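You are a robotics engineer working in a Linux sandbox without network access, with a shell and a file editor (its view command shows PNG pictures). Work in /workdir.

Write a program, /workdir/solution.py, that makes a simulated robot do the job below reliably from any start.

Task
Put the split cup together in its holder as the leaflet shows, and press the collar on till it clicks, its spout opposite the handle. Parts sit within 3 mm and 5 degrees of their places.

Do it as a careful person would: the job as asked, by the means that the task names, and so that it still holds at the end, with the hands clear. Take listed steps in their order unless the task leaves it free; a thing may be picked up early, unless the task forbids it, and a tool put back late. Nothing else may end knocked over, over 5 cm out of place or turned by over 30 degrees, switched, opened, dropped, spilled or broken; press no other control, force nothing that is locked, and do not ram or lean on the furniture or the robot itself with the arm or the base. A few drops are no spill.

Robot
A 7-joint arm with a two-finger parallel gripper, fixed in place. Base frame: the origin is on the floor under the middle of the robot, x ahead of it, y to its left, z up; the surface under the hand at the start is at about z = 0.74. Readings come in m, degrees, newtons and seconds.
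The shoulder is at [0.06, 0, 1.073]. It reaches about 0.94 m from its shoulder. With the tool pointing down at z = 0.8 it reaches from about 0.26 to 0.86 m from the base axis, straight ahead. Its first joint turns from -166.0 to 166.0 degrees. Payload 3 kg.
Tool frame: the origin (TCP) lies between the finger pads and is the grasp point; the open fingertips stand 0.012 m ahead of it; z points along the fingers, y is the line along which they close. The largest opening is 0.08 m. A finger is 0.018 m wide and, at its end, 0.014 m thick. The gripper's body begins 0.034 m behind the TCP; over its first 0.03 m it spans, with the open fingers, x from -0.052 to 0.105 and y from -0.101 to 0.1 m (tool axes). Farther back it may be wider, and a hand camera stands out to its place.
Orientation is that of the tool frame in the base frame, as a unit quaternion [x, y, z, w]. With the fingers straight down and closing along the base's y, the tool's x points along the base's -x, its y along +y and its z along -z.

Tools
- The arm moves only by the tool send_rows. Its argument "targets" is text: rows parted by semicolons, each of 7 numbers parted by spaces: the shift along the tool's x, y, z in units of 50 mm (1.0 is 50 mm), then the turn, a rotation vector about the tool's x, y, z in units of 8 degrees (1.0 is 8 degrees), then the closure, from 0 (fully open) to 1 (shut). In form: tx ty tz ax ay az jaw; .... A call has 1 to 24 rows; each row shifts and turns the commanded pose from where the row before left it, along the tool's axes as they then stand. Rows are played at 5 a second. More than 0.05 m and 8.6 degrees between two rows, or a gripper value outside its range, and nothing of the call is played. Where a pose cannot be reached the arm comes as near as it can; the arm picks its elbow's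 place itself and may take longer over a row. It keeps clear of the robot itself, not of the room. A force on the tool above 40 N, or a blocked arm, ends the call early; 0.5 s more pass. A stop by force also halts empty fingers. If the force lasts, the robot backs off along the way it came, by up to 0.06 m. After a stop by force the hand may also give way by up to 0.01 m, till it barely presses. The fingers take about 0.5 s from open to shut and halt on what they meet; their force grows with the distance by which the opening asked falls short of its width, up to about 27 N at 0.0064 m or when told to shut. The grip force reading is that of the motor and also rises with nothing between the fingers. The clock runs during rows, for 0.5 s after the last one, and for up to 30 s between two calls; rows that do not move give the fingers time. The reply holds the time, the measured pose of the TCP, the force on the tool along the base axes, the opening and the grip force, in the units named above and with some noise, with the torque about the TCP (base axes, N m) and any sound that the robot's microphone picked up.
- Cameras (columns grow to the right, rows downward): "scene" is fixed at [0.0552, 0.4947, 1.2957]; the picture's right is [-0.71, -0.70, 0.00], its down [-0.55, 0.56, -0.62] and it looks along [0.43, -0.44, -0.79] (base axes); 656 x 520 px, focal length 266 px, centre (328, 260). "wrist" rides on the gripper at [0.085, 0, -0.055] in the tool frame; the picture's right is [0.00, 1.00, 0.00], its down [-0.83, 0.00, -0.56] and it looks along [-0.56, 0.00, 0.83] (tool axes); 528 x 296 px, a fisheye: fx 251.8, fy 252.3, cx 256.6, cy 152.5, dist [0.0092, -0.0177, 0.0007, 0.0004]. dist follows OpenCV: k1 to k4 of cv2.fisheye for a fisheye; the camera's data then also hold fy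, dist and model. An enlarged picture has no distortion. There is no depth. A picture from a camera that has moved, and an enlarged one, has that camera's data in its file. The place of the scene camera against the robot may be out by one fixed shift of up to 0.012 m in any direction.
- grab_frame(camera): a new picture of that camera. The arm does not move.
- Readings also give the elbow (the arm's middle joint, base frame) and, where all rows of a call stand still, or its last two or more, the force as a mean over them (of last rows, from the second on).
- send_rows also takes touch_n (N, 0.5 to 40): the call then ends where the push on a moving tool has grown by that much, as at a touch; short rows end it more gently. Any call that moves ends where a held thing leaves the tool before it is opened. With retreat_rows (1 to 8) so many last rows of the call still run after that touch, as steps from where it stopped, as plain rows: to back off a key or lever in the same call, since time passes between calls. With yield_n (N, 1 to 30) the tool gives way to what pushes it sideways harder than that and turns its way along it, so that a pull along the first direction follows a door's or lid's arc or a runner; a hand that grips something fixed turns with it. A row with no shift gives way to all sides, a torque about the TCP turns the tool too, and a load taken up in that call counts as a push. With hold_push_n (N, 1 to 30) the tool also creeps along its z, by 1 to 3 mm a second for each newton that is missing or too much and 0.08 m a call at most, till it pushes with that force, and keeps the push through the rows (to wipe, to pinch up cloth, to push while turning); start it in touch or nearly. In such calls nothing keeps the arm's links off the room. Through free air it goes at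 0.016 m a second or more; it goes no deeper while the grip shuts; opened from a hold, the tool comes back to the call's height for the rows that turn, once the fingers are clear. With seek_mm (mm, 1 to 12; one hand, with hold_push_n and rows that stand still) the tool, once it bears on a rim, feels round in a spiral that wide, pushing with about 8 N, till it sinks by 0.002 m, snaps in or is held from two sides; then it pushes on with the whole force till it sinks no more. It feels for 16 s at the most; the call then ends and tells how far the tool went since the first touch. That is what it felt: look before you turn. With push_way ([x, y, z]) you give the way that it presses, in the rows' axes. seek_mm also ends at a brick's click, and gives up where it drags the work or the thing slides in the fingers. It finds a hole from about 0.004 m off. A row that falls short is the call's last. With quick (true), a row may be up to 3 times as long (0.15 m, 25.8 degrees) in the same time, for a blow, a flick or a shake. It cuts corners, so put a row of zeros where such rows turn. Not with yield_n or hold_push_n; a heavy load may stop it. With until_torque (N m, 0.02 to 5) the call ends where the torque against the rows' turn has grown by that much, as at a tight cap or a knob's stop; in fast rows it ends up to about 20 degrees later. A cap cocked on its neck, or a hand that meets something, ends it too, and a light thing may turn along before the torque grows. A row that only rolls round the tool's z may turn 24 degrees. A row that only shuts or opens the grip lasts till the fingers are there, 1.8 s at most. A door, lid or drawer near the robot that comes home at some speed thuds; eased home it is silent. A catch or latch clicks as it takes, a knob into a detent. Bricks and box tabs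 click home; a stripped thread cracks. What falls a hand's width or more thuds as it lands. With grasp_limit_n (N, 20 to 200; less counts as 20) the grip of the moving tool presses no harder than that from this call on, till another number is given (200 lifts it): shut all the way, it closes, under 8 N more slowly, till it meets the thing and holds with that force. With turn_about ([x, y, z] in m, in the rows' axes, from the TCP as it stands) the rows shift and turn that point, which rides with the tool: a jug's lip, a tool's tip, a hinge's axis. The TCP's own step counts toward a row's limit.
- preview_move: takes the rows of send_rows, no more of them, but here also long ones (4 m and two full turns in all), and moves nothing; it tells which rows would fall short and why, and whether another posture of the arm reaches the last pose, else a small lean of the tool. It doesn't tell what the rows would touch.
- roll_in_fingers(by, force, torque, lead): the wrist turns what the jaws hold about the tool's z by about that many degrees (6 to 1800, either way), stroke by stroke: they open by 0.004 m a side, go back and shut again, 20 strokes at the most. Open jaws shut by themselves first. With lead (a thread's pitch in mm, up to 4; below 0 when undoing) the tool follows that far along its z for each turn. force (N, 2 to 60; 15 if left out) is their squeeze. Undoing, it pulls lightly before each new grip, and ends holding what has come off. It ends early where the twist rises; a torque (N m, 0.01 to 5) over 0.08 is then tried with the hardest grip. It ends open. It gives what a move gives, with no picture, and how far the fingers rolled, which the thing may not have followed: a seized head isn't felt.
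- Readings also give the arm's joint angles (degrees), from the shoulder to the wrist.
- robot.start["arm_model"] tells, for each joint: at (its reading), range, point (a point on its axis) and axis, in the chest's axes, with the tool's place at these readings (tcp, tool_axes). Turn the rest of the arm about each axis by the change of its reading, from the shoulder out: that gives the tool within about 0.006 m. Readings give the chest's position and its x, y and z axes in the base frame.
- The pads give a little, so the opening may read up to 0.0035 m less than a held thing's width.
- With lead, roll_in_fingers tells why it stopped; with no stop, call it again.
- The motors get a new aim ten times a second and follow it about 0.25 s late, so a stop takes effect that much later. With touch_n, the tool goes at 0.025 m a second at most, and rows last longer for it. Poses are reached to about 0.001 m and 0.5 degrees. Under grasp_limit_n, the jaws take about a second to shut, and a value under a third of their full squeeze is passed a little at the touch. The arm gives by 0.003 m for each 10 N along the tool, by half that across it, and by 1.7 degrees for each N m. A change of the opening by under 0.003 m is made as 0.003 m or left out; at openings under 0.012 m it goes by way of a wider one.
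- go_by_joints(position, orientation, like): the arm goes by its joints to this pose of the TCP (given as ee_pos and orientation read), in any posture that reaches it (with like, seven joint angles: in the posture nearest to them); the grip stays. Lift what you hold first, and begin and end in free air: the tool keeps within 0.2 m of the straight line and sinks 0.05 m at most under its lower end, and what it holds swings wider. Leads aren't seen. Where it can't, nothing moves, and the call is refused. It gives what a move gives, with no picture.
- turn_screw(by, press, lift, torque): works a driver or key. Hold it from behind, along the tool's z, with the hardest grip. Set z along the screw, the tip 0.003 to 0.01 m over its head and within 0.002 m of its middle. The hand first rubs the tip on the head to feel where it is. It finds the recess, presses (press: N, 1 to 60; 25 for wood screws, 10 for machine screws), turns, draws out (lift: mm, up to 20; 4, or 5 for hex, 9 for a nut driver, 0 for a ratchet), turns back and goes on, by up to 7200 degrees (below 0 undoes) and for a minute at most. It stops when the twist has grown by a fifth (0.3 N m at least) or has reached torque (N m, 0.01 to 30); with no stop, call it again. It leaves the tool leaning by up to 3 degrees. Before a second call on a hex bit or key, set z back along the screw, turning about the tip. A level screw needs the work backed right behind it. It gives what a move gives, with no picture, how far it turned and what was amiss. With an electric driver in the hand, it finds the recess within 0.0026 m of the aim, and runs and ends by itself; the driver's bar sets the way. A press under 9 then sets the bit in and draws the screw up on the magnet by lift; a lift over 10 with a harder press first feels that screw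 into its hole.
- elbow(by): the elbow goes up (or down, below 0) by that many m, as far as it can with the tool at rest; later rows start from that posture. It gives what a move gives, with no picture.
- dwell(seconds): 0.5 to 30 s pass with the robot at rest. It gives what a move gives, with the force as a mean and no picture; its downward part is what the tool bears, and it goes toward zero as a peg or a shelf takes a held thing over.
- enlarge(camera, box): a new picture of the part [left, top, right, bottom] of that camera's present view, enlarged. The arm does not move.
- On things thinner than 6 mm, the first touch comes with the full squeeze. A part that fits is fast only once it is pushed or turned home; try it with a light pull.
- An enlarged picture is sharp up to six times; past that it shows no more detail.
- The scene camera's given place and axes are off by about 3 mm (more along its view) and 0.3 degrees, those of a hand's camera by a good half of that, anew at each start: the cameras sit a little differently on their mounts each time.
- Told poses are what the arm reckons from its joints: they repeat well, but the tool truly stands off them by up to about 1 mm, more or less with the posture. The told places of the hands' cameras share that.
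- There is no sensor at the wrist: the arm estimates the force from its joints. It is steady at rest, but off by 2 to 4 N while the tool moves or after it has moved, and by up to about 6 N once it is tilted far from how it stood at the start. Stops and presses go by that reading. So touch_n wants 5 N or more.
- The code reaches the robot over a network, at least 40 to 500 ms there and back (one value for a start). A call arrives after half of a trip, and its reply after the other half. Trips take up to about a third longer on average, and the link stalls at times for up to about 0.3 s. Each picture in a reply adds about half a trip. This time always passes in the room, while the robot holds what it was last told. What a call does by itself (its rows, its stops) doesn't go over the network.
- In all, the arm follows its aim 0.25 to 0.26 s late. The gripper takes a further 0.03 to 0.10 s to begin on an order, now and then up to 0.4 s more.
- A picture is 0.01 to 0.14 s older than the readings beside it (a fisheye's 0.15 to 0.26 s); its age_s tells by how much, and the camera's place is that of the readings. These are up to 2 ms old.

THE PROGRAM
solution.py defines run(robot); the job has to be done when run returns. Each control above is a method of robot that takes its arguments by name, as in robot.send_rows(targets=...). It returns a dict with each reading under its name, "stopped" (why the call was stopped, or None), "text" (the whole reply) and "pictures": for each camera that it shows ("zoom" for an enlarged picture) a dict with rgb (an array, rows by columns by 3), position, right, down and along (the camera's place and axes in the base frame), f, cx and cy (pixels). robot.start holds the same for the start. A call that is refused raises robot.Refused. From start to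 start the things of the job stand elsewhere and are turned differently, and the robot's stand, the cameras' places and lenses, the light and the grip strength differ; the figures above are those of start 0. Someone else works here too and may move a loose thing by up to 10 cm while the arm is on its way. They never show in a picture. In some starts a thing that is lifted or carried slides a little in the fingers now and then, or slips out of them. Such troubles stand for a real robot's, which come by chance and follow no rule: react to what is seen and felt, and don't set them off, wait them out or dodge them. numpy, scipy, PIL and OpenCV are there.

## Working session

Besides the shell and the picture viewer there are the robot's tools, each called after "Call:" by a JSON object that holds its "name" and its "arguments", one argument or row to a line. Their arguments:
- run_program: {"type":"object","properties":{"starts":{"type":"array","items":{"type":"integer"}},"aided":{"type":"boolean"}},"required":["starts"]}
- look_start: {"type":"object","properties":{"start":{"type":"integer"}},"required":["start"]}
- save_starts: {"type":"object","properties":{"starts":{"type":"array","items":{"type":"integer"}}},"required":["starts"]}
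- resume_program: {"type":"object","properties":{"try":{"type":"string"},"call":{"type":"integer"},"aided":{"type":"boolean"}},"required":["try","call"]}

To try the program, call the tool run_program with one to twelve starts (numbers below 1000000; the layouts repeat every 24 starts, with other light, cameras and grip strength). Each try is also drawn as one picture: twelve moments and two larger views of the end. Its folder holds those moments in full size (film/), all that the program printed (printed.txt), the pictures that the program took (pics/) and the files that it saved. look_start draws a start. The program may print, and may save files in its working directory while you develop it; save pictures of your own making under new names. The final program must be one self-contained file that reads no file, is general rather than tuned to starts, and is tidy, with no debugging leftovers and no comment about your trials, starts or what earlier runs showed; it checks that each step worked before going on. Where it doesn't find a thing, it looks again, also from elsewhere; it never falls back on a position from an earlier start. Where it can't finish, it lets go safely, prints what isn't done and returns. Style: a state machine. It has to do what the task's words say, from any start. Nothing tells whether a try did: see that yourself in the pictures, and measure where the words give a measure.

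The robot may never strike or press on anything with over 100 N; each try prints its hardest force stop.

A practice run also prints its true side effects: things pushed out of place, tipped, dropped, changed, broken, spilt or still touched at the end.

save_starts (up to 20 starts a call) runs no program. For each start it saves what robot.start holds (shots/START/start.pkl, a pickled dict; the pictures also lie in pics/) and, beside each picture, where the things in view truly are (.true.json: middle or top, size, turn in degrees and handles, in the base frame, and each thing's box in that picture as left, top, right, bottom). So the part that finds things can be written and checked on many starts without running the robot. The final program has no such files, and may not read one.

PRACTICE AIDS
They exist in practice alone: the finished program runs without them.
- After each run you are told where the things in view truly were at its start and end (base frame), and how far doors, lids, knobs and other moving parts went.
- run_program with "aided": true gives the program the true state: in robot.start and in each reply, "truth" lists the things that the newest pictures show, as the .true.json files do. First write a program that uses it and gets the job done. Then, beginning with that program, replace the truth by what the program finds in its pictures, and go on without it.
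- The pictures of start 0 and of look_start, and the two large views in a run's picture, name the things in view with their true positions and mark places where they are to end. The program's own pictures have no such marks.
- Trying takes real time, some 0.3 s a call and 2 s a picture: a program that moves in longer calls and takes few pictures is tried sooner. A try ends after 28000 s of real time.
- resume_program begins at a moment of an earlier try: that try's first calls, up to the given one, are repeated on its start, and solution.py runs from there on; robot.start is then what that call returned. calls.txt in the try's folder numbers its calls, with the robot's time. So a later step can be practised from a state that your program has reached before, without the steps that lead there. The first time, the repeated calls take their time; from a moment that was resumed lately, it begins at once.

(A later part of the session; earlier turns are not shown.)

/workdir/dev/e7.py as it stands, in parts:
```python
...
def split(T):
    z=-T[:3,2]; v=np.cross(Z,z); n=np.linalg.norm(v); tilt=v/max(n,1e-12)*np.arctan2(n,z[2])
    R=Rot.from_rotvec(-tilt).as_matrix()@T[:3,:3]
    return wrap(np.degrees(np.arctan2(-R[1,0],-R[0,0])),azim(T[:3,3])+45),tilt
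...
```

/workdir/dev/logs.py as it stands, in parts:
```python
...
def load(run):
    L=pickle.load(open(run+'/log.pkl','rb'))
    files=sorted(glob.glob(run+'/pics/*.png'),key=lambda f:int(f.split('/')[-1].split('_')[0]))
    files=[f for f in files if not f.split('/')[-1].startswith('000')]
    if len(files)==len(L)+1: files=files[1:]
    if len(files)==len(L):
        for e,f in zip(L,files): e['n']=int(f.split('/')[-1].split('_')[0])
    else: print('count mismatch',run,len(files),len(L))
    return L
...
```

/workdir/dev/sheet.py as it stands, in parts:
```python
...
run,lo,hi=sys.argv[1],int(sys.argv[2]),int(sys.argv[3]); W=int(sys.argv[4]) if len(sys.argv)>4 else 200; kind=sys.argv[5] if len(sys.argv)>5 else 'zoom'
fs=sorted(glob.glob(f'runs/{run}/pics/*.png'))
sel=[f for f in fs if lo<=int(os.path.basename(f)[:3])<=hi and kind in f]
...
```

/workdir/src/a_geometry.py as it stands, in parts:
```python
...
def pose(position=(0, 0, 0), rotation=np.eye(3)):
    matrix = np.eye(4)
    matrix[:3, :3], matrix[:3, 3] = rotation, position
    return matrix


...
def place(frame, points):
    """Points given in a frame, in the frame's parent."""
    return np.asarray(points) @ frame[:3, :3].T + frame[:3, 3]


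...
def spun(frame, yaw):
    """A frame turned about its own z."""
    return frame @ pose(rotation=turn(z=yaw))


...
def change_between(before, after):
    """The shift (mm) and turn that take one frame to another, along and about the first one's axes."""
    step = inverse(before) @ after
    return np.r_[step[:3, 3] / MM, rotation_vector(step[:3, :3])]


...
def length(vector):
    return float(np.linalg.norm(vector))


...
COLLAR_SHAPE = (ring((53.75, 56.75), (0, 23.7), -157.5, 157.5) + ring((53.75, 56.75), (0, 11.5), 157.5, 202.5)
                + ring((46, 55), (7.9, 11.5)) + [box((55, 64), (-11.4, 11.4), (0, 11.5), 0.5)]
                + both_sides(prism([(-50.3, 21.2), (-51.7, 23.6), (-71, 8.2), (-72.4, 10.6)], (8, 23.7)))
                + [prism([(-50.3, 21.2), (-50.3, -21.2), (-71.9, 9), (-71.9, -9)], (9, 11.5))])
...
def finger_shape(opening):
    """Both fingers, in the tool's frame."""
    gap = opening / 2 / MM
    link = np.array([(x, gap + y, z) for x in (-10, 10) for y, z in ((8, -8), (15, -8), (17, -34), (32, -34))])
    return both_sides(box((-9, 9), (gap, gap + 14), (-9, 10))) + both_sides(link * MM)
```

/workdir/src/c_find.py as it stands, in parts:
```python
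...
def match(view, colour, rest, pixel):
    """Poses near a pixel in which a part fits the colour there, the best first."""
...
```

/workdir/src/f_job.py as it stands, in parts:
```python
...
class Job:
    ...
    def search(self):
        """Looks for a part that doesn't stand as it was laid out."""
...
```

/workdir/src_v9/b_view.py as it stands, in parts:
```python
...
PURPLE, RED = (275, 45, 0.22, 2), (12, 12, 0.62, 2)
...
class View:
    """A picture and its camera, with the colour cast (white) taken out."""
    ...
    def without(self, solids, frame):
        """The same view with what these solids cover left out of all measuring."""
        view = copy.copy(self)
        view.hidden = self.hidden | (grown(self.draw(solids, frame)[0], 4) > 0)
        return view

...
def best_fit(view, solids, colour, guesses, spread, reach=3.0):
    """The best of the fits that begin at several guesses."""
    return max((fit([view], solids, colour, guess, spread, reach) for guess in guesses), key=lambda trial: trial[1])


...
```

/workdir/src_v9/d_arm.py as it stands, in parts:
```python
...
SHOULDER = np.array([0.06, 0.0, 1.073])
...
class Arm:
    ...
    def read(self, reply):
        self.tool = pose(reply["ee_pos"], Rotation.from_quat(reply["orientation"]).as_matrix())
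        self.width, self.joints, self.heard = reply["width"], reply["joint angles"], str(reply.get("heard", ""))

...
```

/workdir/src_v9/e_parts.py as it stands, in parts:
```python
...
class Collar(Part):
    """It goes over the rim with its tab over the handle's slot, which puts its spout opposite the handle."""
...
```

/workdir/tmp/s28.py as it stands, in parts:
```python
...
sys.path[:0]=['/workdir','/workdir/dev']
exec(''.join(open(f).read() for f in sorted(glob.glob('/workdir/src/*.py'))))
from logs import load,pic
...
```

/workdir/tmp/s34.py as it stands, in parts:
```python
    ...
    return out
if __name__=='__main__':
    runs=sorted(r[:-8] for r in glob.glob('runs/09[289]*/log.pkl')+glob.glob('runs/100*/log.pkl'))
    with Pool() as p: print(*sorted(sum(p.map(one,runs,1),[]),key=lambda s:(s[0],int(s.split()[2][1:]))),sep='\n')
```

Call:
{"name": "run_program", "arguments": {
  "starts": [449,460,436,459,447,441,457,469,470,471,472,473]
}}

```text
start 449: the program ran to its end; ended at 316 s after 199 calls; force stops 0; side effects: none; picture: runs/105_start449/film.png
truly, at the start (base frame, m): short divider middle [0.375, 0.523, 0.775], turned -46.0 degrees; medium divider middle [0.306, 0.456, 0.775], turned -46.0 degrees; long divider middle [0.398, 0.545, 0.775], turned -46.0 degrees; medium divider middle [0.352, 0.501, 0.775], turned -46.0 degrees; short divider middle [0.329, 0.478, 0.775], turned -46.0 degrees; slide-in handle middle [0.539, 0.519, 0.756], turned 96.0 degrees; spout collar middle [0.606, 0.3, 0.752], turned -104.0 degrees; split cup body middle [0.492, 0.409, 0.777], turned -45.0 degrees; slotted block middle [0.352, 0.501, 0.751], turned -46.0 degrees; pouring strainer middle [0.093, 0.581, 0.757], turned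 -45.0 degrees
truly, at the end (base frame, m): short divider middle [0.466, 0.387, 0.779], turned -45.0 degrees; medium divider middle [0.502, 0.423, 0.779], turned -45.0 degrees; long divider middle [0.49, 0.411, 0.779], turned -45.0 degrees; medium divider middle [0.478, 0.399, 0.779], turned -45.0 degrees; short divider middle [0.514, 0.435, 0.779], turned -45.0 degrees; slide-in handle middle [0.544, 0.358, 0.782], turned -45.0 degrees; spout collar middle [0.487, 0.415, 0.812], turned -45.0 degrees; split cup body middle [0.493, 0.409, 0.777], turned -45.0 degrees; slotted block middle [0.352, 0.501, 0.751], turned -46.0 degrees; split cup leaflet middle [0.699, 0.62, 0.873], turned -37.0 degrees
Done: the dividers and the handle are in their seats, and the collar has clicked. END t316 calls 199

start 460: the program ran to its end; ended at 457 s after 228 calls; force stops 0; side effects: none; picture: runs/105_start460/film.png
truly, at the start (base frame, m): short divider middle [0.025, 0.758, 0.775], turned 1.0 degrees; medium divider middle [0.026, 0.662, 0.775], turned 1.0 degrees; long divider middle [0.024, 0.79, 0.775], turned 1.0 degrees; medium divider middle [0.025, 0.726, 0.775], turned 1.0 degrees; short divider middle [0.025, 0.694, 0.775], turned 1.0 degrees; slide-in handle middle [0.106, 0.517, 0.756], turned -70.0 degrees; spout collar middle [0.227, 0.536, 0.752], turned -2.0 degrees; split cup body middle [0.209, 0.687, 0.777], turned 0.0 degrees; pouring strainer middle [-0.195, 0.527, 0.757], turned 0.0 degrees; slotted block middle [0.025, 0.726, 0.751], turned 1.0 degrees
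truly, at the end (base frame, m): short divider middle [0.205, 0.653, 0.779], turned 180.0 degrees; medium divider middle [0.206, 0.705, 0.779], turned 180.0 degrees; long divider middle [0.205, 0.688, 0.779], turned 180.0 degrees; medium divider middle [0.205, 0.67, 0.779], turned 180.0 degrees; short divider middle [0.206, 0.722, 0.779], turned 180.0 degrees; slide-in handle middle [0.282, 0.687, 0.782], turned 0.0 degrees; spout collar middle [0.201, 0.687, 0.812], turned -1.0 degrees; split cup body middle [0.209, 0.687, 0.777], turned 0.0 degrees; slotted block middle [0.025, 0.726, 0.751], turned 1.0 degrees; split cup leaflet middle [0.19, 0.959, 0.873], turned 8.0 degrees
Done: the dividers and the handle are in their seats, and the collar has clicked. END t456 calls 228

start 436: the program ran to its end; ended at 320 s after 210 calls; force stops 0; side effects: none; picture: runs/105_start436/film.png
truly, at the start (base frame, m): short divider middle [0.024, 0.758, 0.775], turned 1.0 degrees; medium divider middle [0.026, 0.662, 0.775], turned 1.0 degrees; long divider middle [0.024, 0.79, 0.775], turned 1.0 degrees; medium divider middle [0.025, 0.726, 0.775], turned 1.0 degrees; short divider middle [0.025, 0.694, 0.775], turned 1.0 degrees; slide-in handle middle [0.106, 0.517, 0.756], turned -70.0 degrees; spout collar middle [0.226, 0.536, 0.752], turned -2.0 degrees; pouring strainer middle [-0.195, 0.527, 0.757], turned 0.0 degrees; slotted block middle [0.025, 0.726, 0.751], turned 1.0 degrees; drip tray middle [-0.195, 0.702, 0.747], turned 0.0 degrees; split cup body middle [0.209, 0.687, 0.777], turned 0.0 degrees
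truly, at the end (base frame, m): short divider middle [0.204, 0.722, 0.779], turned -180.0 degrees; medium divider middle [0.204, 0.705, 0.779], turned -180.0 degrees; long divider middle [0.205, 0.687, 0.779], turned 0.0 degrees; medium divider middle [0.205, 0.671, 0.779], turned -179.0 degrees; short divider middle [0.205, 0.654, 0.779], turned -180.0 degrees; slide-in handle middle [0.282, 0.688, 0.782], turned 0.0 degrees; spout collar middle [0.201, 0.688, 0.812], turned 0.0 degrees; split cup body middle [0.209, 0.688, 0.777], turned 0.0 degrees; slotted block middle [0.025, 0.728, 0.751], turned 1.0 degrees; split cup leaflet middle [0.189, 0.961, 0.873], turned 8.0 degrees
Done: the dividers and the handle are in their seats, and the collar has clicked. END t320 calls 210

start 459: the program ran to its end; ended at 340 s after 202 calls; force stops 0; side effects: none; picture: runs/105_start459/film.png
truly, at the start (base frame, m): short divider middle [0.44, 0.585, 0.775], turned -22.0 degrees; medium divider middle [0.403, 0.497, 0.775], turned -22.0 degrees; long divider middle [0.452, 0.615, 0.775], turned -22.0 degrees; medium divider middle [0.428, 0.556, 0.775], turned -22.0 degrees; short divider middle [0.416, 0.526, 0.775], turned -22.0 degrees; slide-in handle middle [0.516, 0.192, 0.756], turned -122.0 degrees; spout collar middle [0.707, 0.307, 0.752], turned -117.0 degrees; split cup body middle [0.563, 0.408, 0.777], turned -45.0 degrees
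truly, at the end (base frame, m): short divider middle [0.585, 0.435, 0.779], turned 135.0 degrees; medium divider middle [0.573, 0.423, 0.779], turned 135.0 degrees; long divider middle [0.56, 0.412, 0.779], turned -45.0 degrees; medium divider middle [0.548, 0.4, 0.779], turned 135.0 degrees; short divider middle [0.537, 0.388, 0.779], turned 135.0 degrees; slide-in handle middle [0.615, 0.358, 0.782], turned -45.0 degrees; spout collar middle [0.557, 0.415, 0.812], turned -45.0 degrees; split cup body middle [0.563, 0.409, 0.777], turned -45.0 degrees; split cup leaflet middle [0.713, 0.598, 0.873], turned -41.0 degrees; slotted block middle [0.428, 0.556, 0.751], turned -22.0 degrees
Done: the dividers and the handle are in their seats, and the collar has clicked. END t340 calls 202

start 447: the program ran to its end; ended at 315 s after 205 calls; force stops 0; side effects: none; picture: runs/105_start447/film.png
truly, at the start (base frame, m): short divider middle [0.532, 0.596, 0.775], turned -8.0 degrees; medium divider middle [0.52, 0.5, 0.775], turned -8.0 degrees; long divider middle [0.536, 0.627, 0.775], turned -8.0 degrees; medium divider middle [0.528, 0.564, 0.775], turned -8.0 degrees; short divider middle [0.524, 0.532, 0.775], turned -8.0 degrees; slide-in handle middle [0.705, 0.483, 0.756], turned 159.0 degrees; spout collar middle [0.681, 0.2, 0.752], turned -39.0 degrees; split cup body middle [0.634, 0.409, 0.777], turned -45.0 degrees; slotted block middle [0.528, 0.564, 0.751], turned -8.0 degrees; pouring strainer middle [0.235, 0.581, 0.757], turned -45.0 degrees
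truly, at the end (base frame, m): short divider middle [0.656, 0.436, 0.779], turned 135.0 degrees; medium divider middle [0.644, 0.423, 0.779], turned 135.0 degrees; long divider middle [0.631, 0.412, 0.779], turned -45.0 degrees; medium divider middle [0.619, 0.399, 0.779], turned 135.0 degrees; short divider middle [0.607, 0.388, 0.779], turned 135.0 degrees; slide-in handle middle [0.685, 0.357, 0.782], turned -45.0 degrees; spout collar middle [0.628, 0.415, 0.812], turned -46.0 degrees; split cup body middle [0.634, 0.409, 0.777], turned -45.0 degrees; slotted block middle [0.528, 0.565, 0.751], turned -7.0 degrees; split cup leaflet middle [0.828, 0.571, 0.873], turned -43.0 degrees
Done: the dividers and the handle are in their seats, and the collar has clicked. END t315 calls 205

start 441: the program ran to its end; ended at 327 s after 205 calls; force stops 0; side effects: none; picture: runs/105_start441/film.png
truly, at the start (base frame, m): short divider middle [0.549, 0.558, 0.775], turned -80.0 degrees; medium divider middle [0.454, 0.542, 0.775], turned -80.0 degrees; long divider middle [0.58, 0.564, 0.775], turned -80.0 degrees; medium divider middle [0.517, 0.553, 0.775], turned -80.0 degrees; short divider middle [0.486, 0.547, 0.775], turned -80.0 degrees; slide-in handle middle [0.495, 0.366, 0.756], turned 91.0 degrees; spout collar middle [0.663, 0.202, 0.752], turned -26.0 degrees
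truly, at the end (base frame, m): short divider middle [0.608, 0.387, 0.779], turned -44.0 degrees; medium divider middle [0.643, 0.424, 0.779], turned -45.0 degrees; long divider middle [0.631, 0.411, 0.779], turned -45.0 degrees; medium divider middle [0.619, 0.399, 0.779], turned -45.0 degrees; short divider middle [0.655, 0.435, 0.779], turned -45.0 degrees; slide-in handle middle [0.685, 0.358, 0.782], turned -45.0 degrees; spout collar middle [0.628, 0.415, 0.812], turned -45.0 degrees; split cup body middle [0.634, 0.409, 0.777], turned -45.0 degrees; slotted block middle [0.517, 0.553, 0.751], turned -80.0 degrees; split cup leaflet middle [0.83, 0.575, 0.873], turned -35.0 degrees
Done: the dividers and the handle are in their seats, and the collar has clicked. END t327 calls 205

start 457: the program ran to its end; ended at 850 s after 411 calls; force stops 0; side effects: none; picture: runs/105_start457/film.png
truly, at the start (base frame, m): short divider middle [0.018, 0.774, 0.775], turned -9.0 degrees; medium divider middle [0.003, 0.679, 0.775], turned -9.0 degrees; long divider middle [0.023, 0.805, 0.775], turned -9.0 degrees; medium divider middle [0.013, 0.742, 0.775], turned -9.0 degrees; short divider middle [0.008, 0.711, 0.775], turned -9.0 degrees; slide-in handle middle [0.329, 0.603, 0.756], turned 172.0 degrees; spout collar middle [0.383, 0.771, 0.752], turned -176.0 degrees; split cup body middle [0.209, 0.787, 0.777], turned 0.0 degrees
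truly, at the end (base frame, m): short divider middle [0.205, 0.821, 0.779], turned 2.0 degrees; medium divider middle [0.204, 0.804, 0.779], turned 2.0 degrees; long divider middle [0.205, 0.788, 0.779], turned 2.0 degrees; medium divider middle [0.206, 0.771, 0.779], turned 2.0 degrees; short divider middle [0.207, 0.754, 0.779], turned 2.0 degrees; slide-in handle middle [0.282, 0.79, 0.782], turned 2.0 degrees; spout collar middle [0.201, 0.787, 0.812], turned 0.0 degrees; split cup body middle [0.209, 0.788, 0.777], turned 2.0 degrees; split cup leaflet middle [0.215, 1.03, 0.873], turned 15.0 degrees; slotted block middle [0.013, 0.742, 0.751], turned -4.0 degrees
Not done: collar END t850 calls 411

start 469: the program ran to its end; ended at 368 s after 209 calls; force stops 0; side effects: none; picture: runs/105_start469/film.png
truly, at the start (base frame, m): short divider middle [0.046, 0.707, 0.775], turned -35.0 degrees; medium divider middle [-0.009, 0.629, 0.775], turned -35.0 degrees; long divider middle [0.064, 0.734, 0.775], turned -35.0 degrees; medium divider middle [0.027, 0.681, 0.775], turned -35.0 degrees; short divider middle [0.009, 0.655, 0.775], turned -35.0 degrees; slide-in handle middle [0.373, 0.599, 0.756], turned 9.0 degrees; spout collar middle [0.38, 0.712, 0.752], turned -2.0 degrees; split cup body middle [0.209, 0.737, 0.777], turned 0.0 degrees
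truly, at the end (base frame, m): short divider middle [0.205, 0.772, 0.779], turned 0.0 degrees; medium divider middle [0.205, 0.755, 0.779], turned 1.0 degrees; long divider middle [0.205, 0.738, 0.779], turned 1.0 degrees; medium divider middle [0.204, 0.72, 0.779], turned 1.0 degrees; short divider middle [0.206, 0.703, 0.779], turned 0.0 degrees; slide-in handle middle [0.282, 0.739, 0.782], turned 1.0 degrees; spout collar middle [0.201, 0.737, 0.812], turned 4.0 degrees; split cup body middle [0.209, 0.738, 0.777], turned 1.0 degrees; slotted block middle [0.027, 0.681, 0.751], turned -35.0 degrees; split cup leaflet middle [0.163, 0.996, 0.873], turned 5.0 degrees
Done: the dividers and the handle are in their seats, and the collar has clicked. END t368 calls 209

start 470: the program ran to its end; ended at 351 s after 197 calls; force stops 0; side effects: none; picture: runs/105_start470/film.png
truly, at the start (base frame, m): short divider middle [0.413, 0.507, 0.775], turned -35.0 degrees; medium divider middle [0.359, 0.428, 0.775], turned -35.0 degrees; long divider middle [0.431, 0.533, 0.775], turned -35.0 degrees; medium divider middle [0.395, 0.481, 0.775], turned -35.0 degrees; short divider middle [0.377, 0.454, 0.775], turned -35.0 degrees; slide-in handle middle [0.341, 0.304, 0.756], turned -21.0 degrees; spout collar middle [0.614, 0.206, 0.752], turned 178.0 degrees; pouring strainer middle [0.129, 0.546, 0.757], turned -45.0 degrees; slotted block middle [0.395, 0.481, 0.751], turned -35.0 degrees
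truly, at the end (base frame, m): short divider middle [0.501, 0.353, 0.779], turned 135.0 degrees; medium divider middle [0.537, 0.389, 0.779], turned 135.0 degrees; long divider middle [0.525, 0.376, 0.779], turned 135.0 degrees; medium divider middle [0.513, 0.365, 0.779], turned 135.0 degrees; short divider middle [0.549, 0.401, 0.779], turned 135.0 degrees; slide-in handle middle [0.58, 0.323, 0.782], turned -45.0 degrees; spout collar middle [0.522, 0.379, 0.812], turned -45.0 degrees; split cup body middle [0.528, 0.374, 0.777], turned -45.0 degrees; slotted block middle [0.395, 0.481, 0.751], turned -34.0 degrees; split cup leaflet middle [0.703, 0.573, 0.873], turned -50.0 degrees
Done: the dividers and the handle are in their seats, and the collar has clicked. END t351 calls 197

start 471: the program ran to its end; ended at 359 s after 203 calls; force stops 0; side effects: none; picture: runs/105_start471/film.png
truly, at the start (base frame, m): short divider middle [0.532, 0.596, 0.775], turned -8.0 degrees; medium divider middle [0.52, 0.5, 0.775], turned -8.0 degrees; long divider middle [0.536, 0.627, 0.775], turned -8.0 degrees; medium divider middle [0.528, 0.564, 0.775], turned -8.0 degrees; short divider middle [0.524, 0.532, 0.775], turned -8.0 degrees; slide-in handle middle [0.705, 0.483, 0.756], turned 159.0 degrees; spout collar middle [0.681, 0.2, 0.752], turned -39.0 degrees; pouring strainer middle [0.235, 0.581, 0.757], turned -45.0 degrees
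truly, at the end (base frame, m): short divider middle [0.656, 0.435, 0.779], turned 134.0 degrees; medium divider middle [0.643, 0.423, 0.779], turned 134.0 degrees; long divider middle [0.631, 0.412, 0.779], turned -46.0 degrees; medium divider middle [0.619, 0.399, 0.779], turned 134.0 degrees; short divider middle [0.607, 0.388, 0.779], turned 134.0 degrees; slide-in handle middle [0.685, 0.357, 0.782], turned -46.0 degrees; spout collar middle [0.628, 0.415, 0.812], turned -47.0 degrees; split cup body middle [0.634, 0.409, 0.777], turned -46.0 degrees; slotted block middle [0.528, 0.564, 0.751], turned -8.0 degrees; split cup leaflet middle [0.828, 0.571, 0.873], turned -43.0 degrees
Done: the dividers and the handle are in their seats, and the collar has clicked. END t359 calls 203

start 472: the program ran to its end; ended at 298 s after 195 calls; force stops 0; side effects: none; picture: runs/105_start472/film.png
truly, at the start (base frame, m): short divider middle [0.797, 0.129, 0.775], turned -96.0 degrees; medium divider middle [0.702, 0.139, 0.775], turned -96.0 degrees; long divider middle [0.829, 0.125, 0.775], turned -96.0 degrees; medium divider middle [0.765, 0.132, 0.775], turned -96.0 degrees; short divider middle [0.733, 0.135, 0.775], turned -96.0 degrees; slide-in handle middle [0.603, 0.112, 0.756], turned 52.0 degrees; spout collar middle [0.883, -0.226, 0.752], turned 66.0 degrees
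truly, at the end (base frame, m): short divider middle [0.754, -0.055, 0.779], turned -90.0 degrees; medium divider middle [0.805, -0.055, 0.779], turned -90.0 degrees; long divider middle [0.788, -0.055, 0.779], turned -90.0 degrees; medium divider middle [0.77, -0.055, 0.779], turned -90.0 degrees; short divider middle [0.821, -0.056, 0.779], turned -90.0 degrees; slide-in handle middle [0.788, -0.132, 0.782], turned -90.0 degrees; spout collar middle [0.788, -0.051, 0.812], turned -90.0 degrees; split cup body middle [0.788, -0.059, 0.777], turned -90.0 degrees; slotted block middle [0.766, 0.132, 0.751], turned -97.0 degrees; split cup leaflet middle [1.085, -0.062, 0.873], turned -93.0 degrees
Done: the dividers and the handle are in their seats, and the collar has clicked. END t298 calls 195

start 473: the program ran to its end; ended at 300 s after 196 calls; force stops 0; side effects: none; picture: runs/105_start473/film.png
truly, at the start (base frame, m): short divider middle [0.375, 0.523, 0.775], turned -46.0 degrees; medium divider middle [0.306, 0.456, 0.775], turned -46.0 degrees; long divider middle [0.398, 0.545, 0.775], turned -46.0 degrees; medium divider middle [0.352, 0.501, 0.775], turned -46.0 degrees; short divider middle [0.329, 0.478, 0.775], turned -46.0 degrees; slide-in handle middle [0.539, 0.519, 0.756], turned 96.0 degrees; spout collar middle [0.606, 0.3, 0.752], turned -104.0 degrees; split cup body middle [0.492, 0.409, 0.777], turned -45.0 degrees
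truly, at the end (base frame, m): short divider middle [0.514, 0.436, 0.779], turned -45.0 degrees; medium divider middle [0.502, 0.424, 0.779], turned -45.0 degrees; long divider middle [0.49, 0.412, 0.779], turned -45.0 degrees; medium divider middle [0.477, 0.4, 0.779], turned -45.0 degrees; short divider middle [0.466, 0.388, 0.779], turned -45.0 degrees; slide-in handle middle [0.544, 0.358, 0.782], turned -45.0 degrees; spout collar middle [0.487, 0.415, 0.812], turned -45.0 degrees; split cup body middle [0.493, 0.409, 0.777], turned -45.0 degrees; slotted block middle [0.352, 0.501, 0.751], turned -46.0 degrees; split cup leaflet middle [0.699, 0.62, 0.873], turned -37.0 degrees
Done: the dividers and the handle are in their seats, and the collar has clicked. END t300 calls 196
```

```bash
cd /workdir; python3 dev/sum.py 105; python3 tmp/s32.py 105; grep -n -A200 'find collar' runs/105_start457/out.txt | head -150
```

```text
436 OK t320  lon:sG.fagbfaglAI. | lon/grasp#20 touch [-0.2, 0.7, -15.0] [1.5, -0.6, 0.7]
441 OK t327  col:fagbfaglAI.P.
447 OK t315  | han/align#153 slid -4.8
449 OK t316 
457 FAIL Not done: collar t850  han:faglAI.H. col:fa?ZVbf?ZVS?aglAI.P.P.P.P.P.P.P.P.P.P.P.P.P.P.P.PX | col/salvage#175 touch [1.1, -0.4, -13.6] [1.9, -0.8, 0.0]
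459 OK t340 
460 OK t456  lon:sG.fagbfagbfaglAI. col:fagbfaglAI.P. | lon/grasp#19 touch [0.5, 0.8, -19.4] [2.9, -0.8, 0.5] | lon/grasp#29 touch [0.8, -1.2, -12.0] [0.0, 1.0, -0.8]
469 OK t368  med:faaglAI.faglAI. han:faaglAI. | sho/lift#98 slid -7.4
470 OK t351  | lon/pinch#21 sup 0.48
471 OK t359 
472 OK t298 
473 OK t300 
12 12
114:find collar #161 t303
115-   sight t0 n90 [363.0, 863.0, 751.0] -172.0 0.84
116-approach collar #163 t308
117-   sight t0 n90 [363.0, 865.0, 752.0] -172.0 0.97
118-   grip [-19.0, 52.0, 25.0] 20.0 lean 31.0
119-search collar #165 t315
120-   sight t0 n90 [363.0, 865.0, 752.0] -166.0 0.84
121-size_up collar #174 t340
122-   plan [36.0, 42.0, 25.0] w 0.003 tilt 21.0 goal [399.0, 671.0, 740.0]
123-salvage collar #175 t340
124-   touch [1.1, -0.4, -13.6] [1.9, -0.8, 0.0]
125-back_off collar #179 t369
126:find collar #182 t374
127-search collar #182 t374
128-   sight t0 n90 [363.0, 864.0, 752.0] -172.0 0.91
129-size_up collar #191 t395
130-   plan [28.0, 48.0, 25.0] w 0.003 tilt 21.0 goal [290.0, 630.0, 740.0]
131-salvage collar #192 t395
132-set_down collar #198 t428
133-search collar #205 t446
134-   sight t0 n90 [294.0, 632.0, 752.0] -172.0 0.92
135-approach collar #214 t465
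136-   sight t0 n90 [294.0, 632.0, 752.0] -172.0 0.97
137-   grip [52.0, -19.0, 25.0] -110.0 lean 0.0
138-grasp collar #216 t485
139-pinch collar #218 t493
140-   hold [0.0, 0.1, 1.1, 0.1, -0.0, 0.0] w 0.0034 sup 0.94 ov 12.1
141-lift collar #220 t494
142-   hold [0.2, -0.2, 1.2, -0.1, 0.1, 0.4] w 0.0034 sup 0.93 ov 12.2
143-align collar #223 t499
144-   hold [0.5, -0.4, 1.2, -0.2, -0.1, 0.5] w 0.0034 sup 0.88 ov 12.4
145-insert collar #227 t507
146-   mouth [-0.2, -0.0, 2.8]  [-0.1, 0.2, 0.1]
147-   mouth [-0.2, -0.1, -6.1]  [0.0, 0.2, 0.1]
148-inspect collar #233 t520
149-   cup [204.0, 786.6] 0.05 mount [2.0, -0.2, -1.3]
150-press collar #236 t525
151-   touch [-0.5, -0.2, -8.9] [1.1, -2.3, -0.9]
152-   HEARD snap [0.4, -0.6, -1.4]
153-inspect collar #245 t544
154-   cup [204.0, 786.6] 0.05 mount [2.0, -0.2, -1.3]
155-press collar #247 t548
156-   touch [0.0, -0.1, -7.9] [0.1, -0.6, 0.4]
157-inspect collar #256 t566
158-   cup [204.0, 786.6] 0.05 mount [2.0, -0.2, -1.3]
159-press collar #258 t569
160-   touch [-0.3, -0.1, -8.2] [0.6, -0.7, -0.5]
161-inspect collar #267 t586
162-   cup [204.0, 786.6] 0.05 mount [2.0, -0.2, -1.3]
163-press collar #269 t587
164-   touch [-0.2, 0.7, -7.7] [2.3, 0.1, -0.6]
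165-inspect collar #278 t604
166-   cup [204.0, 786.6] 0.05 mount [2.0, -0.2, -1.3]
167-press collar #280 t607
168-   touch [-0.5, -0.3, -7.9] [2.9, 0.7, -1.1]
169-inspect collar #289 t626
170-   cup [204.0, 786.6] 0.05 mount [2.0, -0.2, -1.3]
171-press collar #291 t630
172-   touch [0.2, -0.0, -8.0] [1.2, -1.2, 0.3]
173-inspect collar #300 t648
174-   cup [204.0, 786.6] 0.05 mount [2.0, -0.2, -1.3]
175-press collar #302 t650
176-   touch [-0.1, -0.1, -8.0] [0.2, -2.0, 1.9]
177-inspect collar #311 t667
178-   cup [204.0, 786.6] 0.05 mount [2.0, -0.2, -1.3]
179-press collar #313 t668
180-   touch [-0.4, -0.5, -8.0] [1.2, -1.0, -2.3]
181-inspect collar #322 t686
182-   cup [204.0, 786.6] 0.05 mount [2.0, -0.2, -1.3]
183-press collar #324 t688
184-   touch [0.4, -0.0, -7.9] [1.8, -0.7, -1.6]
185-inspect collar #333 t707
186-   cup [204.0, 786.6] 0.05 mount [2.0, -0.2, -1.3]
187-press collar #335 t711
188-   touch [0.1, -0.2, -7.9] [1.6, -3.0, 0.8]
189-inspect collar #344 t729
190-   cup [204.0, 786.6] 0.05 mount [2.0, -0.2, -1.3]
191-press collar #346 t732
192-   touch [-0.2, 0.1, -7.8] [1.4, -0.5, 0.2]
193-inspect collar #355 t748
194-   cup [204.0, 786.6] 0.05 mount [2.0, -0.2, -1.3]
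195-press collar #357 t749
196-   touch [0.2, -0.1, -7.9] [1.2, -0.1, 0.4]
197-inspect collar #366 t766
198-   cup [204.0, 786.6] 0.05 mount [2.0, -0.2, -1.3]
199-press collar #368 t769
200-   touch [0.5, 0.1, -8.0] [0.7, -1.0, 0.1]
201-inspect collar #377 t788
202-   cup [204.0, 786.6] 0.05 mount [2.0, -0.2, -1.3]
203-press collar #379 t792
204-   touch [0.6, 0.2, -8.1] [2.7, -1.8, 1.1]
205-inspect collar #388 t810
206-   cup [204.0, 786.6] 0.05 mount [2.0, -0.2, -1.3]
207-press collar #390 t812
208-   touch [-0.1, 0.1, -8.0] [1.5, 0.4, -2.5]
209-inspect collar #399 t829
210-   cup [204.0, 786.6] 0.05 mount [2.0, -0.2, -1.3]
211-press collar #401 t831
212-   touch [-0.1, -0.5, -7.9] [1.9, -1.8, 0.3]
213-give_up collar #410 t848
214-Not done: collar
215-END t850 calls 411
```

View /workdir/runs/105_start457/film.png

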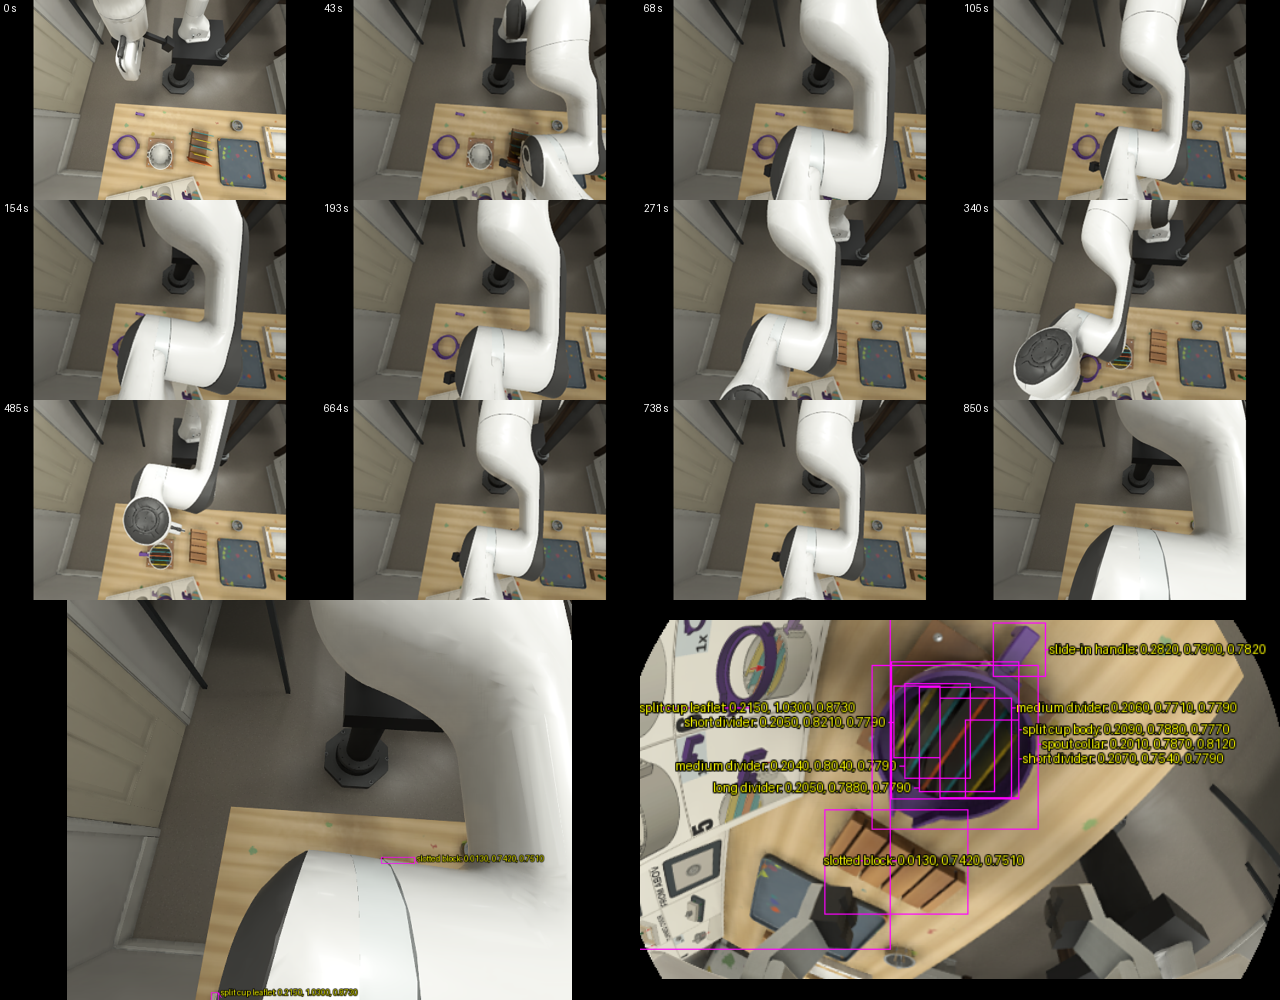

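```bash
cd /workdir; sed -n 232,258p runs/105_start457/calls.txt | cut -c1-420; ls runs/105_start457; grep -n -B2 -A8 'press collar' runs/105_start469/out.txt
```

```text
232 519.1 s send_rows
233 520.5 s send_rows
234 522.0 s send_rows
235 525.2 s send_rows
236 525.6 s enlarge
237 530.1 s send_rows
238 531.5 s send_rows
239 534.4 s send_rows
240 536.3 s send_rows
241 537.8 s send_rows
242 539.3 s send_rows
243 540.9 s send_rows
244 542.4 s send_rows
245 544.2 s send_rows
246 548.4 s send_rows
247 548.8 s enlarge
248 552.0 s send_rows
249 553.5 s send_rows
250 556.3 s send_rows
251 558.2 s send_rows
252 559.8 s send_rows
253 561.3 s send_rows
254 562.9 s send_rows
255 564.5 s send_rows
256 566.3 s send_rows
257 569.2 s send_rows
258 569.7 s enlarge
calls.txt
film
film.png
log.pkl
out.txt
pics
printed.txt
solution.py
138-inspect collar #194 t340
139-   cup [205.3, 738.1] 0.62 mount [-0.2, -0.7, 1.2]
140:press collar #197 t344
141-   touch [-0.1, 0.1, -9.7] [1.0, -1.1, 1.7]
142-   HEARD snap [-1.5, -13.3, 25.1]
143-inspect collar #206 t362
144-   cup [205.3, 738.1] 0.62 mount [-0.2, -0.7, 1.2]
145-finish  #208 t366
146-Done: the dividers and the handle are in their seats, and the collar has clicked.
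147-END t368 calls 209
```

```bash
cd /workdir; cat > tmp/s35.py <<'E'
import glob,re,collections
rows=[]
for f in sorted(glob.glob('runs/*_start*/out.txt')):
    L=open(f).read().splitlines()
    state=''
    for i,l in enumerate(L):
        m=re.match(r'(\w+) (.*)#(\d+) t',l)
        if m: state=m.group(1); part=m.group(2); n=int(m.group(3))
        if 'HEARD' in l and 'snap' in l:
            nxt=next((int(re.search(r'#(\d+)',x).group(1)) for x in L[i:] if re.match(r'\w+ .*#\d+ t',x)),0)
            try: F=eval(l[l.index('['):]) if '[' in l else None
            except Exception: F=None
            rows.append((f.split('/')[1],state,part,nxt-n,F))
print(len(rows),collections.Counter((r[1],r[2]) for r in rows))
R=[r for r in rows if int(r[0][:3])>=60]
print(collections.Counter(r[3] for r in R))
for k in sorted(set(r[3] for r in R)):
    print(k,sorted(round(r[4][2]) for r in R if r[3]==k and r[4])[::max(1,sum(r[3]==k for r in R)//25)])
print([(r[0],int(r[0].split('start')[1])%24,r[3],r[4]) for r in R if r[3]>=8][:60])
E
python3 tmp/s35.py; grep -c 'press collar' runs/*/out.txt | grep -v ':[01]$'
```

```text
runs/105_start457/out.txt:16Traceback (most recent call last):
  File "/workdir/tmp/s35.py", line 13, in <module>
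    rows.append((f.split('/')[1],state,part,nxt-n,F))
                                       ^^^^
NameError: name 'part' is not defined
```

```bash
cd /workdir; sed -i "s/    state=''/    state=part=''; n=0/" tmp/s35.py; python3 tmp/s35.py
```

```text
307 Counter({('press', 'collar '): 289, ('', ''): 18})
Counter({7: 63, 8: 58, 9: 22, 6: 4})
6 [16, 19, 20, 20]
7 [17, 19, 20, 20, 20, 20, 20, 20, 21, 21, 21, 21, 21, 21, 22, 22, 22, 22, 22, 22, 22, 23, 23, 23, 23, 24, 24, 24, 25, 25, 25, 26]
8 [17, 19, 19, 20, 20, 21, 21, 21, 21, 22, 22, 22, 22, 22, 23, 23, 23, 23, 23, 23, 23, 24, 24, 24, 24, 25, 25, 25, 25]
9 [-1, 21, 22, 22, 22, 22, 22, 22, 22, 22, 23, 23, 24, 24, 24, 24, 24, 25, 26, 26, 26, 26]
[('060_start169', 1, 8, [-2.6, -7.9, 19.3]), ('060_start170', 2, 8, [-4.8, -3.6, 19.8]), ('060_start172', 4, 8, [-0.2, -7.4, 23.0]), ('060_start174', 6, 9, [-3.6, -5.1, 22.1]), ('060_start176', 8, 9, [-0.5, -14.2, 26.0]), ('060_start177', 9, 8, [-7.9, -4.1, 22.2]), ('060_start178', 10, 9, [-0.3, -9.5, 23.1]), ('061_start176', 8, 9, [-0.8, -12.5, 26.5]), ('061_start313', 1, 9, [-3.1, -11.2, 22.1]), ('061_start316', 4, 8, [-0.4, -10.5, 23.4]), ('062_start320', 8, 8, [-2.0, -10.4, 21.1]), ('063_start12', 12, 8, [-4.4, -13.9, 24.9]), ('063_start15', 15, 8, [-9.1, -4.8, 24.7]), ('066_start344', 8, 8, [-0.8, -8.8, 20.4]), ('066_start346', 10, 9, [-2.5, -10.1, 22.3]), ('070_start346', 10, 8, [-2.9, -7.1, 20.1]), ('071_start346', 10, 8, [-2.5, -6.5, 18.7]), ('072_start346', 10, 8, [-2.1, -6.6, 20.1]), ('074_start1', 1, 8, [-1.3, -7.2, 17.1]), ('074_start15', 15, 8, [-5.0, -7.3, 21.9]), ('074_start4', 4, 8, [0.1, -6.1, 23.1]), ('074_start8', 8, 8, [-0.1, -8.7, 20.7]), ('075_start10', 10, 9, [-2.8, -9.3, 25.6]), ('076_start30', 6, 8, [-7.3, -5.1, 21.6]), ('076_start34', 10, 9, [-1.7, -9.7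, 22.0]), ('076_start35', 11, 8, [-7.2, -7.2, 25.4]), ('076_start45', 21, 8, [-5.4, -7.3, 26.6]), ('079_start25', 1, 9, [-3.1, -10.2, 21.7]), ('079_start26', 2, 8, [-5.7, -4.2, 18.9]), ('079_start28', 4, 8, [-3.4, -9.1, 22.8]), ('079_start30', 6, 8, [-6.7, -5.4, 22.4]), ('079_start33', 9, 8, [-6.8, -4.6, 21.4]), ('079_start34', 10, 9, [-3.3, -13.7, 23.6]), ('079_start37', 13, 8, [-1.6, -9.8, 22.4]), ('079_start39', 15, 8, [-10.1, -6.5, 23.4]), ('082_start37', 13, 8, [-1.4, -9.4, 22.8]), ('082_start49', 1, 9, [-0.1, -10.3, 21.7]), ('082_start50', 2, 9, [-7.8, -7.6, 23.9]), ('082_start57', 9, 8, [-7.0, -6.2, 23.7]), ('083_start52', 4, 8, [1.0, -11.7, 24.3]), ('083_start54', 6, 8, [-12.3, -6.8, 22.4]), ('083_start56', 8, 8, [2.3, -7.8, 22.7]), ('083_start58', 10, 9, [-0.1, -9.5, 23.9]), ('083_start63', 15, 8, [-8.9, -8.2, 23.1]), ('083_start64', 16, 8, [-12.9, 0.4, 22.9]), ('083_start68', 20, 8, [-0.4, -9.8, 24.2]), ('083_start73', 1, 9, [-2.8, -10.7, 23.3]), ('086_start409', 1, 9, [-1.4, -8.5, 23.5]), ('086_start416', 8, 8, [-0.9, -7.7, 20.8]), ('086_start423', 15, 8, [-5.7, -4.8, 21.4]), ('092_start11324', 20, 8, [-1.9, -10.2, 21.8]), ('092_start424', 16, 8, [-8.9, -1.2, 21.1]), ('092_start433', 1, 9, [-2.9, -11.4, 22.3]), ('098_start428', 20, 8, [-0.4, -11.0, 25.2]), ('098_start434', 2, 8, [-6.9, -5.0, 23.0]), ('098_start438', 6, 8, [-5.6, -5.5, 21.6]), ('098_start440', 8, 9, [0.8, -13.7, 26.1]), ('098_start441', 9, 8, [-7.9, -5.4, 23.1]), ('098_start442', 10, 8, [-1.7, -5.0, 18.3]), ('098_start444', 12, 8, [-2.3, -10.2, 23.6])]
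```

```bash
cd /workdir; cat > tmp/s36.py <<'E'
import sys,glob,re,json,pickle,os
from multiprocessing import Pool
exec(''.join(open(f).read() for f in sorted(glob.glob('/workdir/src/*.py'))))
def one(run):
    try: log=pickle.load(open(run+'/log.pkl','rb'))
    except Exception: return
    out=open(run+'/out.txt').read()
    m=re.search(r'press collar #(\d+)',out)
    if not m: return
    n=int(m.group(1))
    pics=sorted([f for f in glob.glob(run+'/pics/*.png') if not f.split('/')[-1].startswith('000')],key=lambda f:int(f.split('/')[-1].split('_')[0]))
    if len(pics)!=len(log): return run,'mismatch',len(pics),len(log)
    idx=[i for i,e in enumerate(log) if e['n']==n]
    if not idx or idx[0]+1>=len(log): return
    res=[]
    for i in (idx[0],idx[0]+1):
        e=log[i]; c=json.load(open(pics[i][:-4]+'.json')); c['rgb']=cv2.imread(pics[i])[:,:,::-1].copy()
        tool=pose(e['p'],e['R']); v=View(c,e['white'],place(tool,e['mount'])).without(finger_shape(e['width']),tool)
        seat=e['cup']@Collar.seat
        f,s=best_fit(v,COLLAR_SHAPE,PURPLE,[spun(seat,a) for a in(0,-2,2)],(1,1,2,2,2,3),4)
        res.append((change_between(seat,f),s))
    F=re.search(r'HEARD snap (\[.*\])',out); F=eval(F.group(1)) if F else None
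    return run,res,F,log[idx[0]]['cup'][:3,3]
if __name__=='__main__':
    runs=[r for r in sorted(glob.glob('runs/*_start*')) if int(r[5:8])>=int(sys.argv[1]) and os.path.exists(r+'/log.pkl')]
    with Pool() as p: R=[r for r in p.map(one,runs,2) if r]
    print([r for r in R if r[1]=='mismatch'][:3]); R=[r for r in R if r[1]!='mismatch']
    a=np.array([[r[1][0][0][5],r[1][1][0][5]] for r in R]); print(len(R),'before sd',a[:,0].std().round(2),'after sd',a[:,1].std().round(2),'change sd',(a[:,1]-a[:,0]).std().round(2),'max',abs(a).max(0).round(1))
    for r in sorted(R,key=lambda r:-abs(r[1][1][0][5]))[:int(sys.argv[2]) if len(sys.argv)>2 else 16]:
        print(r[0][5:],'L',int(r[0].split('start')[1])%24,np.round(r[1][0][0],1),np.round(r[1][1][0],1),round(r[1][1][1],2),r[2],round(length((r[3]-SHOULDER)[:2]),2))
E
python3 tmp/s36.py 60 24
```

```text
[('runs/062_start320', 'mismatch', 26, 25), ('runs/070_start346', 'mismatch', 51, 50), ('runs/071_start346', 'mismatch', 36, 35)]
134 before sd 0.6 after sd 0.65 change sd 0.21 max [3.7 3.9]
105_start469 L 13 [-0.2  0.   1.3  0.1  0.2  3.7] [-0.4 -0.1 -0.1  0.1  0.3  3.9] 0.91 [-1.5, -13.3, 25.1] 0.75
083_start48 L 0 [ 0.2  0.9  0.9  0.1 -0.  -3. ] [-0.2  1.2 -0.1  0.1  0.1 -3. ] 0.91 [-9.3, -6.0, 24.6] 0.54
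100_start468 L 12 [0.7 0.5 1.  0.3 0.  2. ] [ 0.6  0.6 -0.2  0.3  0.   2.2] 0.92 [-4.7, -11.5, 24.8] 0.67
066_start346 L 10 [ 0.3 -0.   1.3 -0.1 -0.1  2.1] [ 0.5  0.6  0.5 -0.1 -0.1  2. ] 0.92 [-2.5, -10.1, 22.3] 0.76
098_start438 L 6 [-0.5  0.3  0.7 -0.   0.1  1.2] [-0.1 -0.2  0.2  0.   0.   1.2] 0.9 [-5.6, -5.5, 21.6] 0.75
082_start50 L 2 [ 0.1 -0.   0.8 -0.2  0.   1.2] [ 1.1  0.9 -0.4 -0.2  0.1  1.2] 0.92 [-7.8, -7.6, 23.9] 0.75
100_start466 L 10 [ 0.  -0.6  1.5  0.  -0.1 -0.5] [ 0.3  0.3  0.1 -0.  -0.1 -1.1] 0.89 [-3.3, -10.4, 21.6] 0.76
086_start423 L 15 [ 0.6  0.4  0.4  0.1 -0.2 -0.9] [ 0.3  0.6 -0.7  0.1 -0.2 -1.1] 0.91 [-5.7, -4.8, 21.4] 0.7
100_start457 L 1 [-0.1 -0.1  1.2 -0.1  0.1  0.6] [-0.   0.6  0.2 -0.1  0.2  1. ] 0.91 [-2.1, -12.4, 21.1] 0.8
074_start21 L 21 [ 0.4 -0.1  1.  -0.2  0.2  0.9] [ 0.3  1.1 -0.  -0.1  0.2  0.9] 0.89 [-2.9, -4.4, 20.7] 0.59
105_start441 L 9 [ 0.1  1.1  0.8  0.2  0.  -0.5] [-0.1  0.5 -0.5  0.1  0.1 -0.9] 0.91 [-4.4, -6.0, 22.1] 0.7
082_start37 L 13 [ 0.6  0.   1.2 -0.  -0.1 -0.2] [ 0.1 -0.1  0.3 -0.1  0.  -0.8] 0.93 [-1.4, -9.4, 22.8] 0.75
079_start37 L 13 [ 0.1  0.1  1.2 -0.  -0.1  0.2] [ 0.3  0.3 -0.   0.  -0.   0.7] 0.92 [-1.6, -9.8, 22.4] 0.75
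092_start431 L 23 [ 0.3  1.2  0.7 -0.2 -0.1  0.8] [-0.3  0.8 -0.2 -0.2 -0.1  0.7] 0.91 [0.6, -7.4, 20.1] 0.65
076_start41 L 17 [-0.7  0.1  1.1  0.   0.1  0.9] [-0.2  0.2 -0.3  0.   0.1  0.7] 0.87 [-4.7, -4.4, 22.4] 0.6
082_start67 L 19 [-0.  -0.   1.1  0.   0.1 -0.5] [-0.4  0.3 -0.1 -0.   0.2 -0.7] 0.91 [-6.9, -4.2, 20.5] 0.6
098_start439 L 7 [ 0.7 -0.3  1.8 -0.   0.  -0.2] [ 0.4  0.8  0.1 -0.1  0.  -0.7] 0.92 [-5.5, -3.6, 24.8] 0.56
063_start12 L 12 [ 0.3  0.9  1.2 -0.1  0.  -0.5] [ 0.1  0.2 -0.2 -0.1  0.1 -0.7] 0.94 [-4.4, -13.9, 24.9] 0.67
060_start176 L 8 [ 1.   0.7  1.2  0.2 -0.  -0.6] [ 0.6  0.7 -0.1  0.2  0.  -0.7] 0.91 [-0.5, -14.2, 26.0] 0.74
060_start172 L 4 [ 0.1  0.1  1.4  0.1 -0.2  0.3] [ 0.3  0.2  0.   0.1 -0.1  0.7] 0.93 [-0.2, -7.4, 23.0] 0.7
060_start174 L 6 [-0.2  0.3  1.   0.1  0.1  0.8] [ 0.3  0.6 -0.1  0.1  0.2  0.7] 0.93 [-3.6, -5.1, 22.1] 0.75
100_start465 L 9 [ 0.8 -0.   1.  -0.1 -0.  -0.3] [ 0.2 -0.1 -0.2 -0.1  0.  -0.7] 0.93 [-8.7, -5.8, 25.1] 0.7
076_start45 L 21 [ 0.1  1.   0.6  0.1 -0.1  0.5] [ 0.1  1.1 -0.6  0.1  0.   0.6] 0.9 [-5.4, -7.3, 26.6] 0.59
105_start470 L 14 [-0.   0.2  1.4  0.   0.3  0.6] [ 0.3  0.  -0.4  0.   0.3  0.6] 0.89 [-5.0, -8.7, 22.2] 0.6
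```

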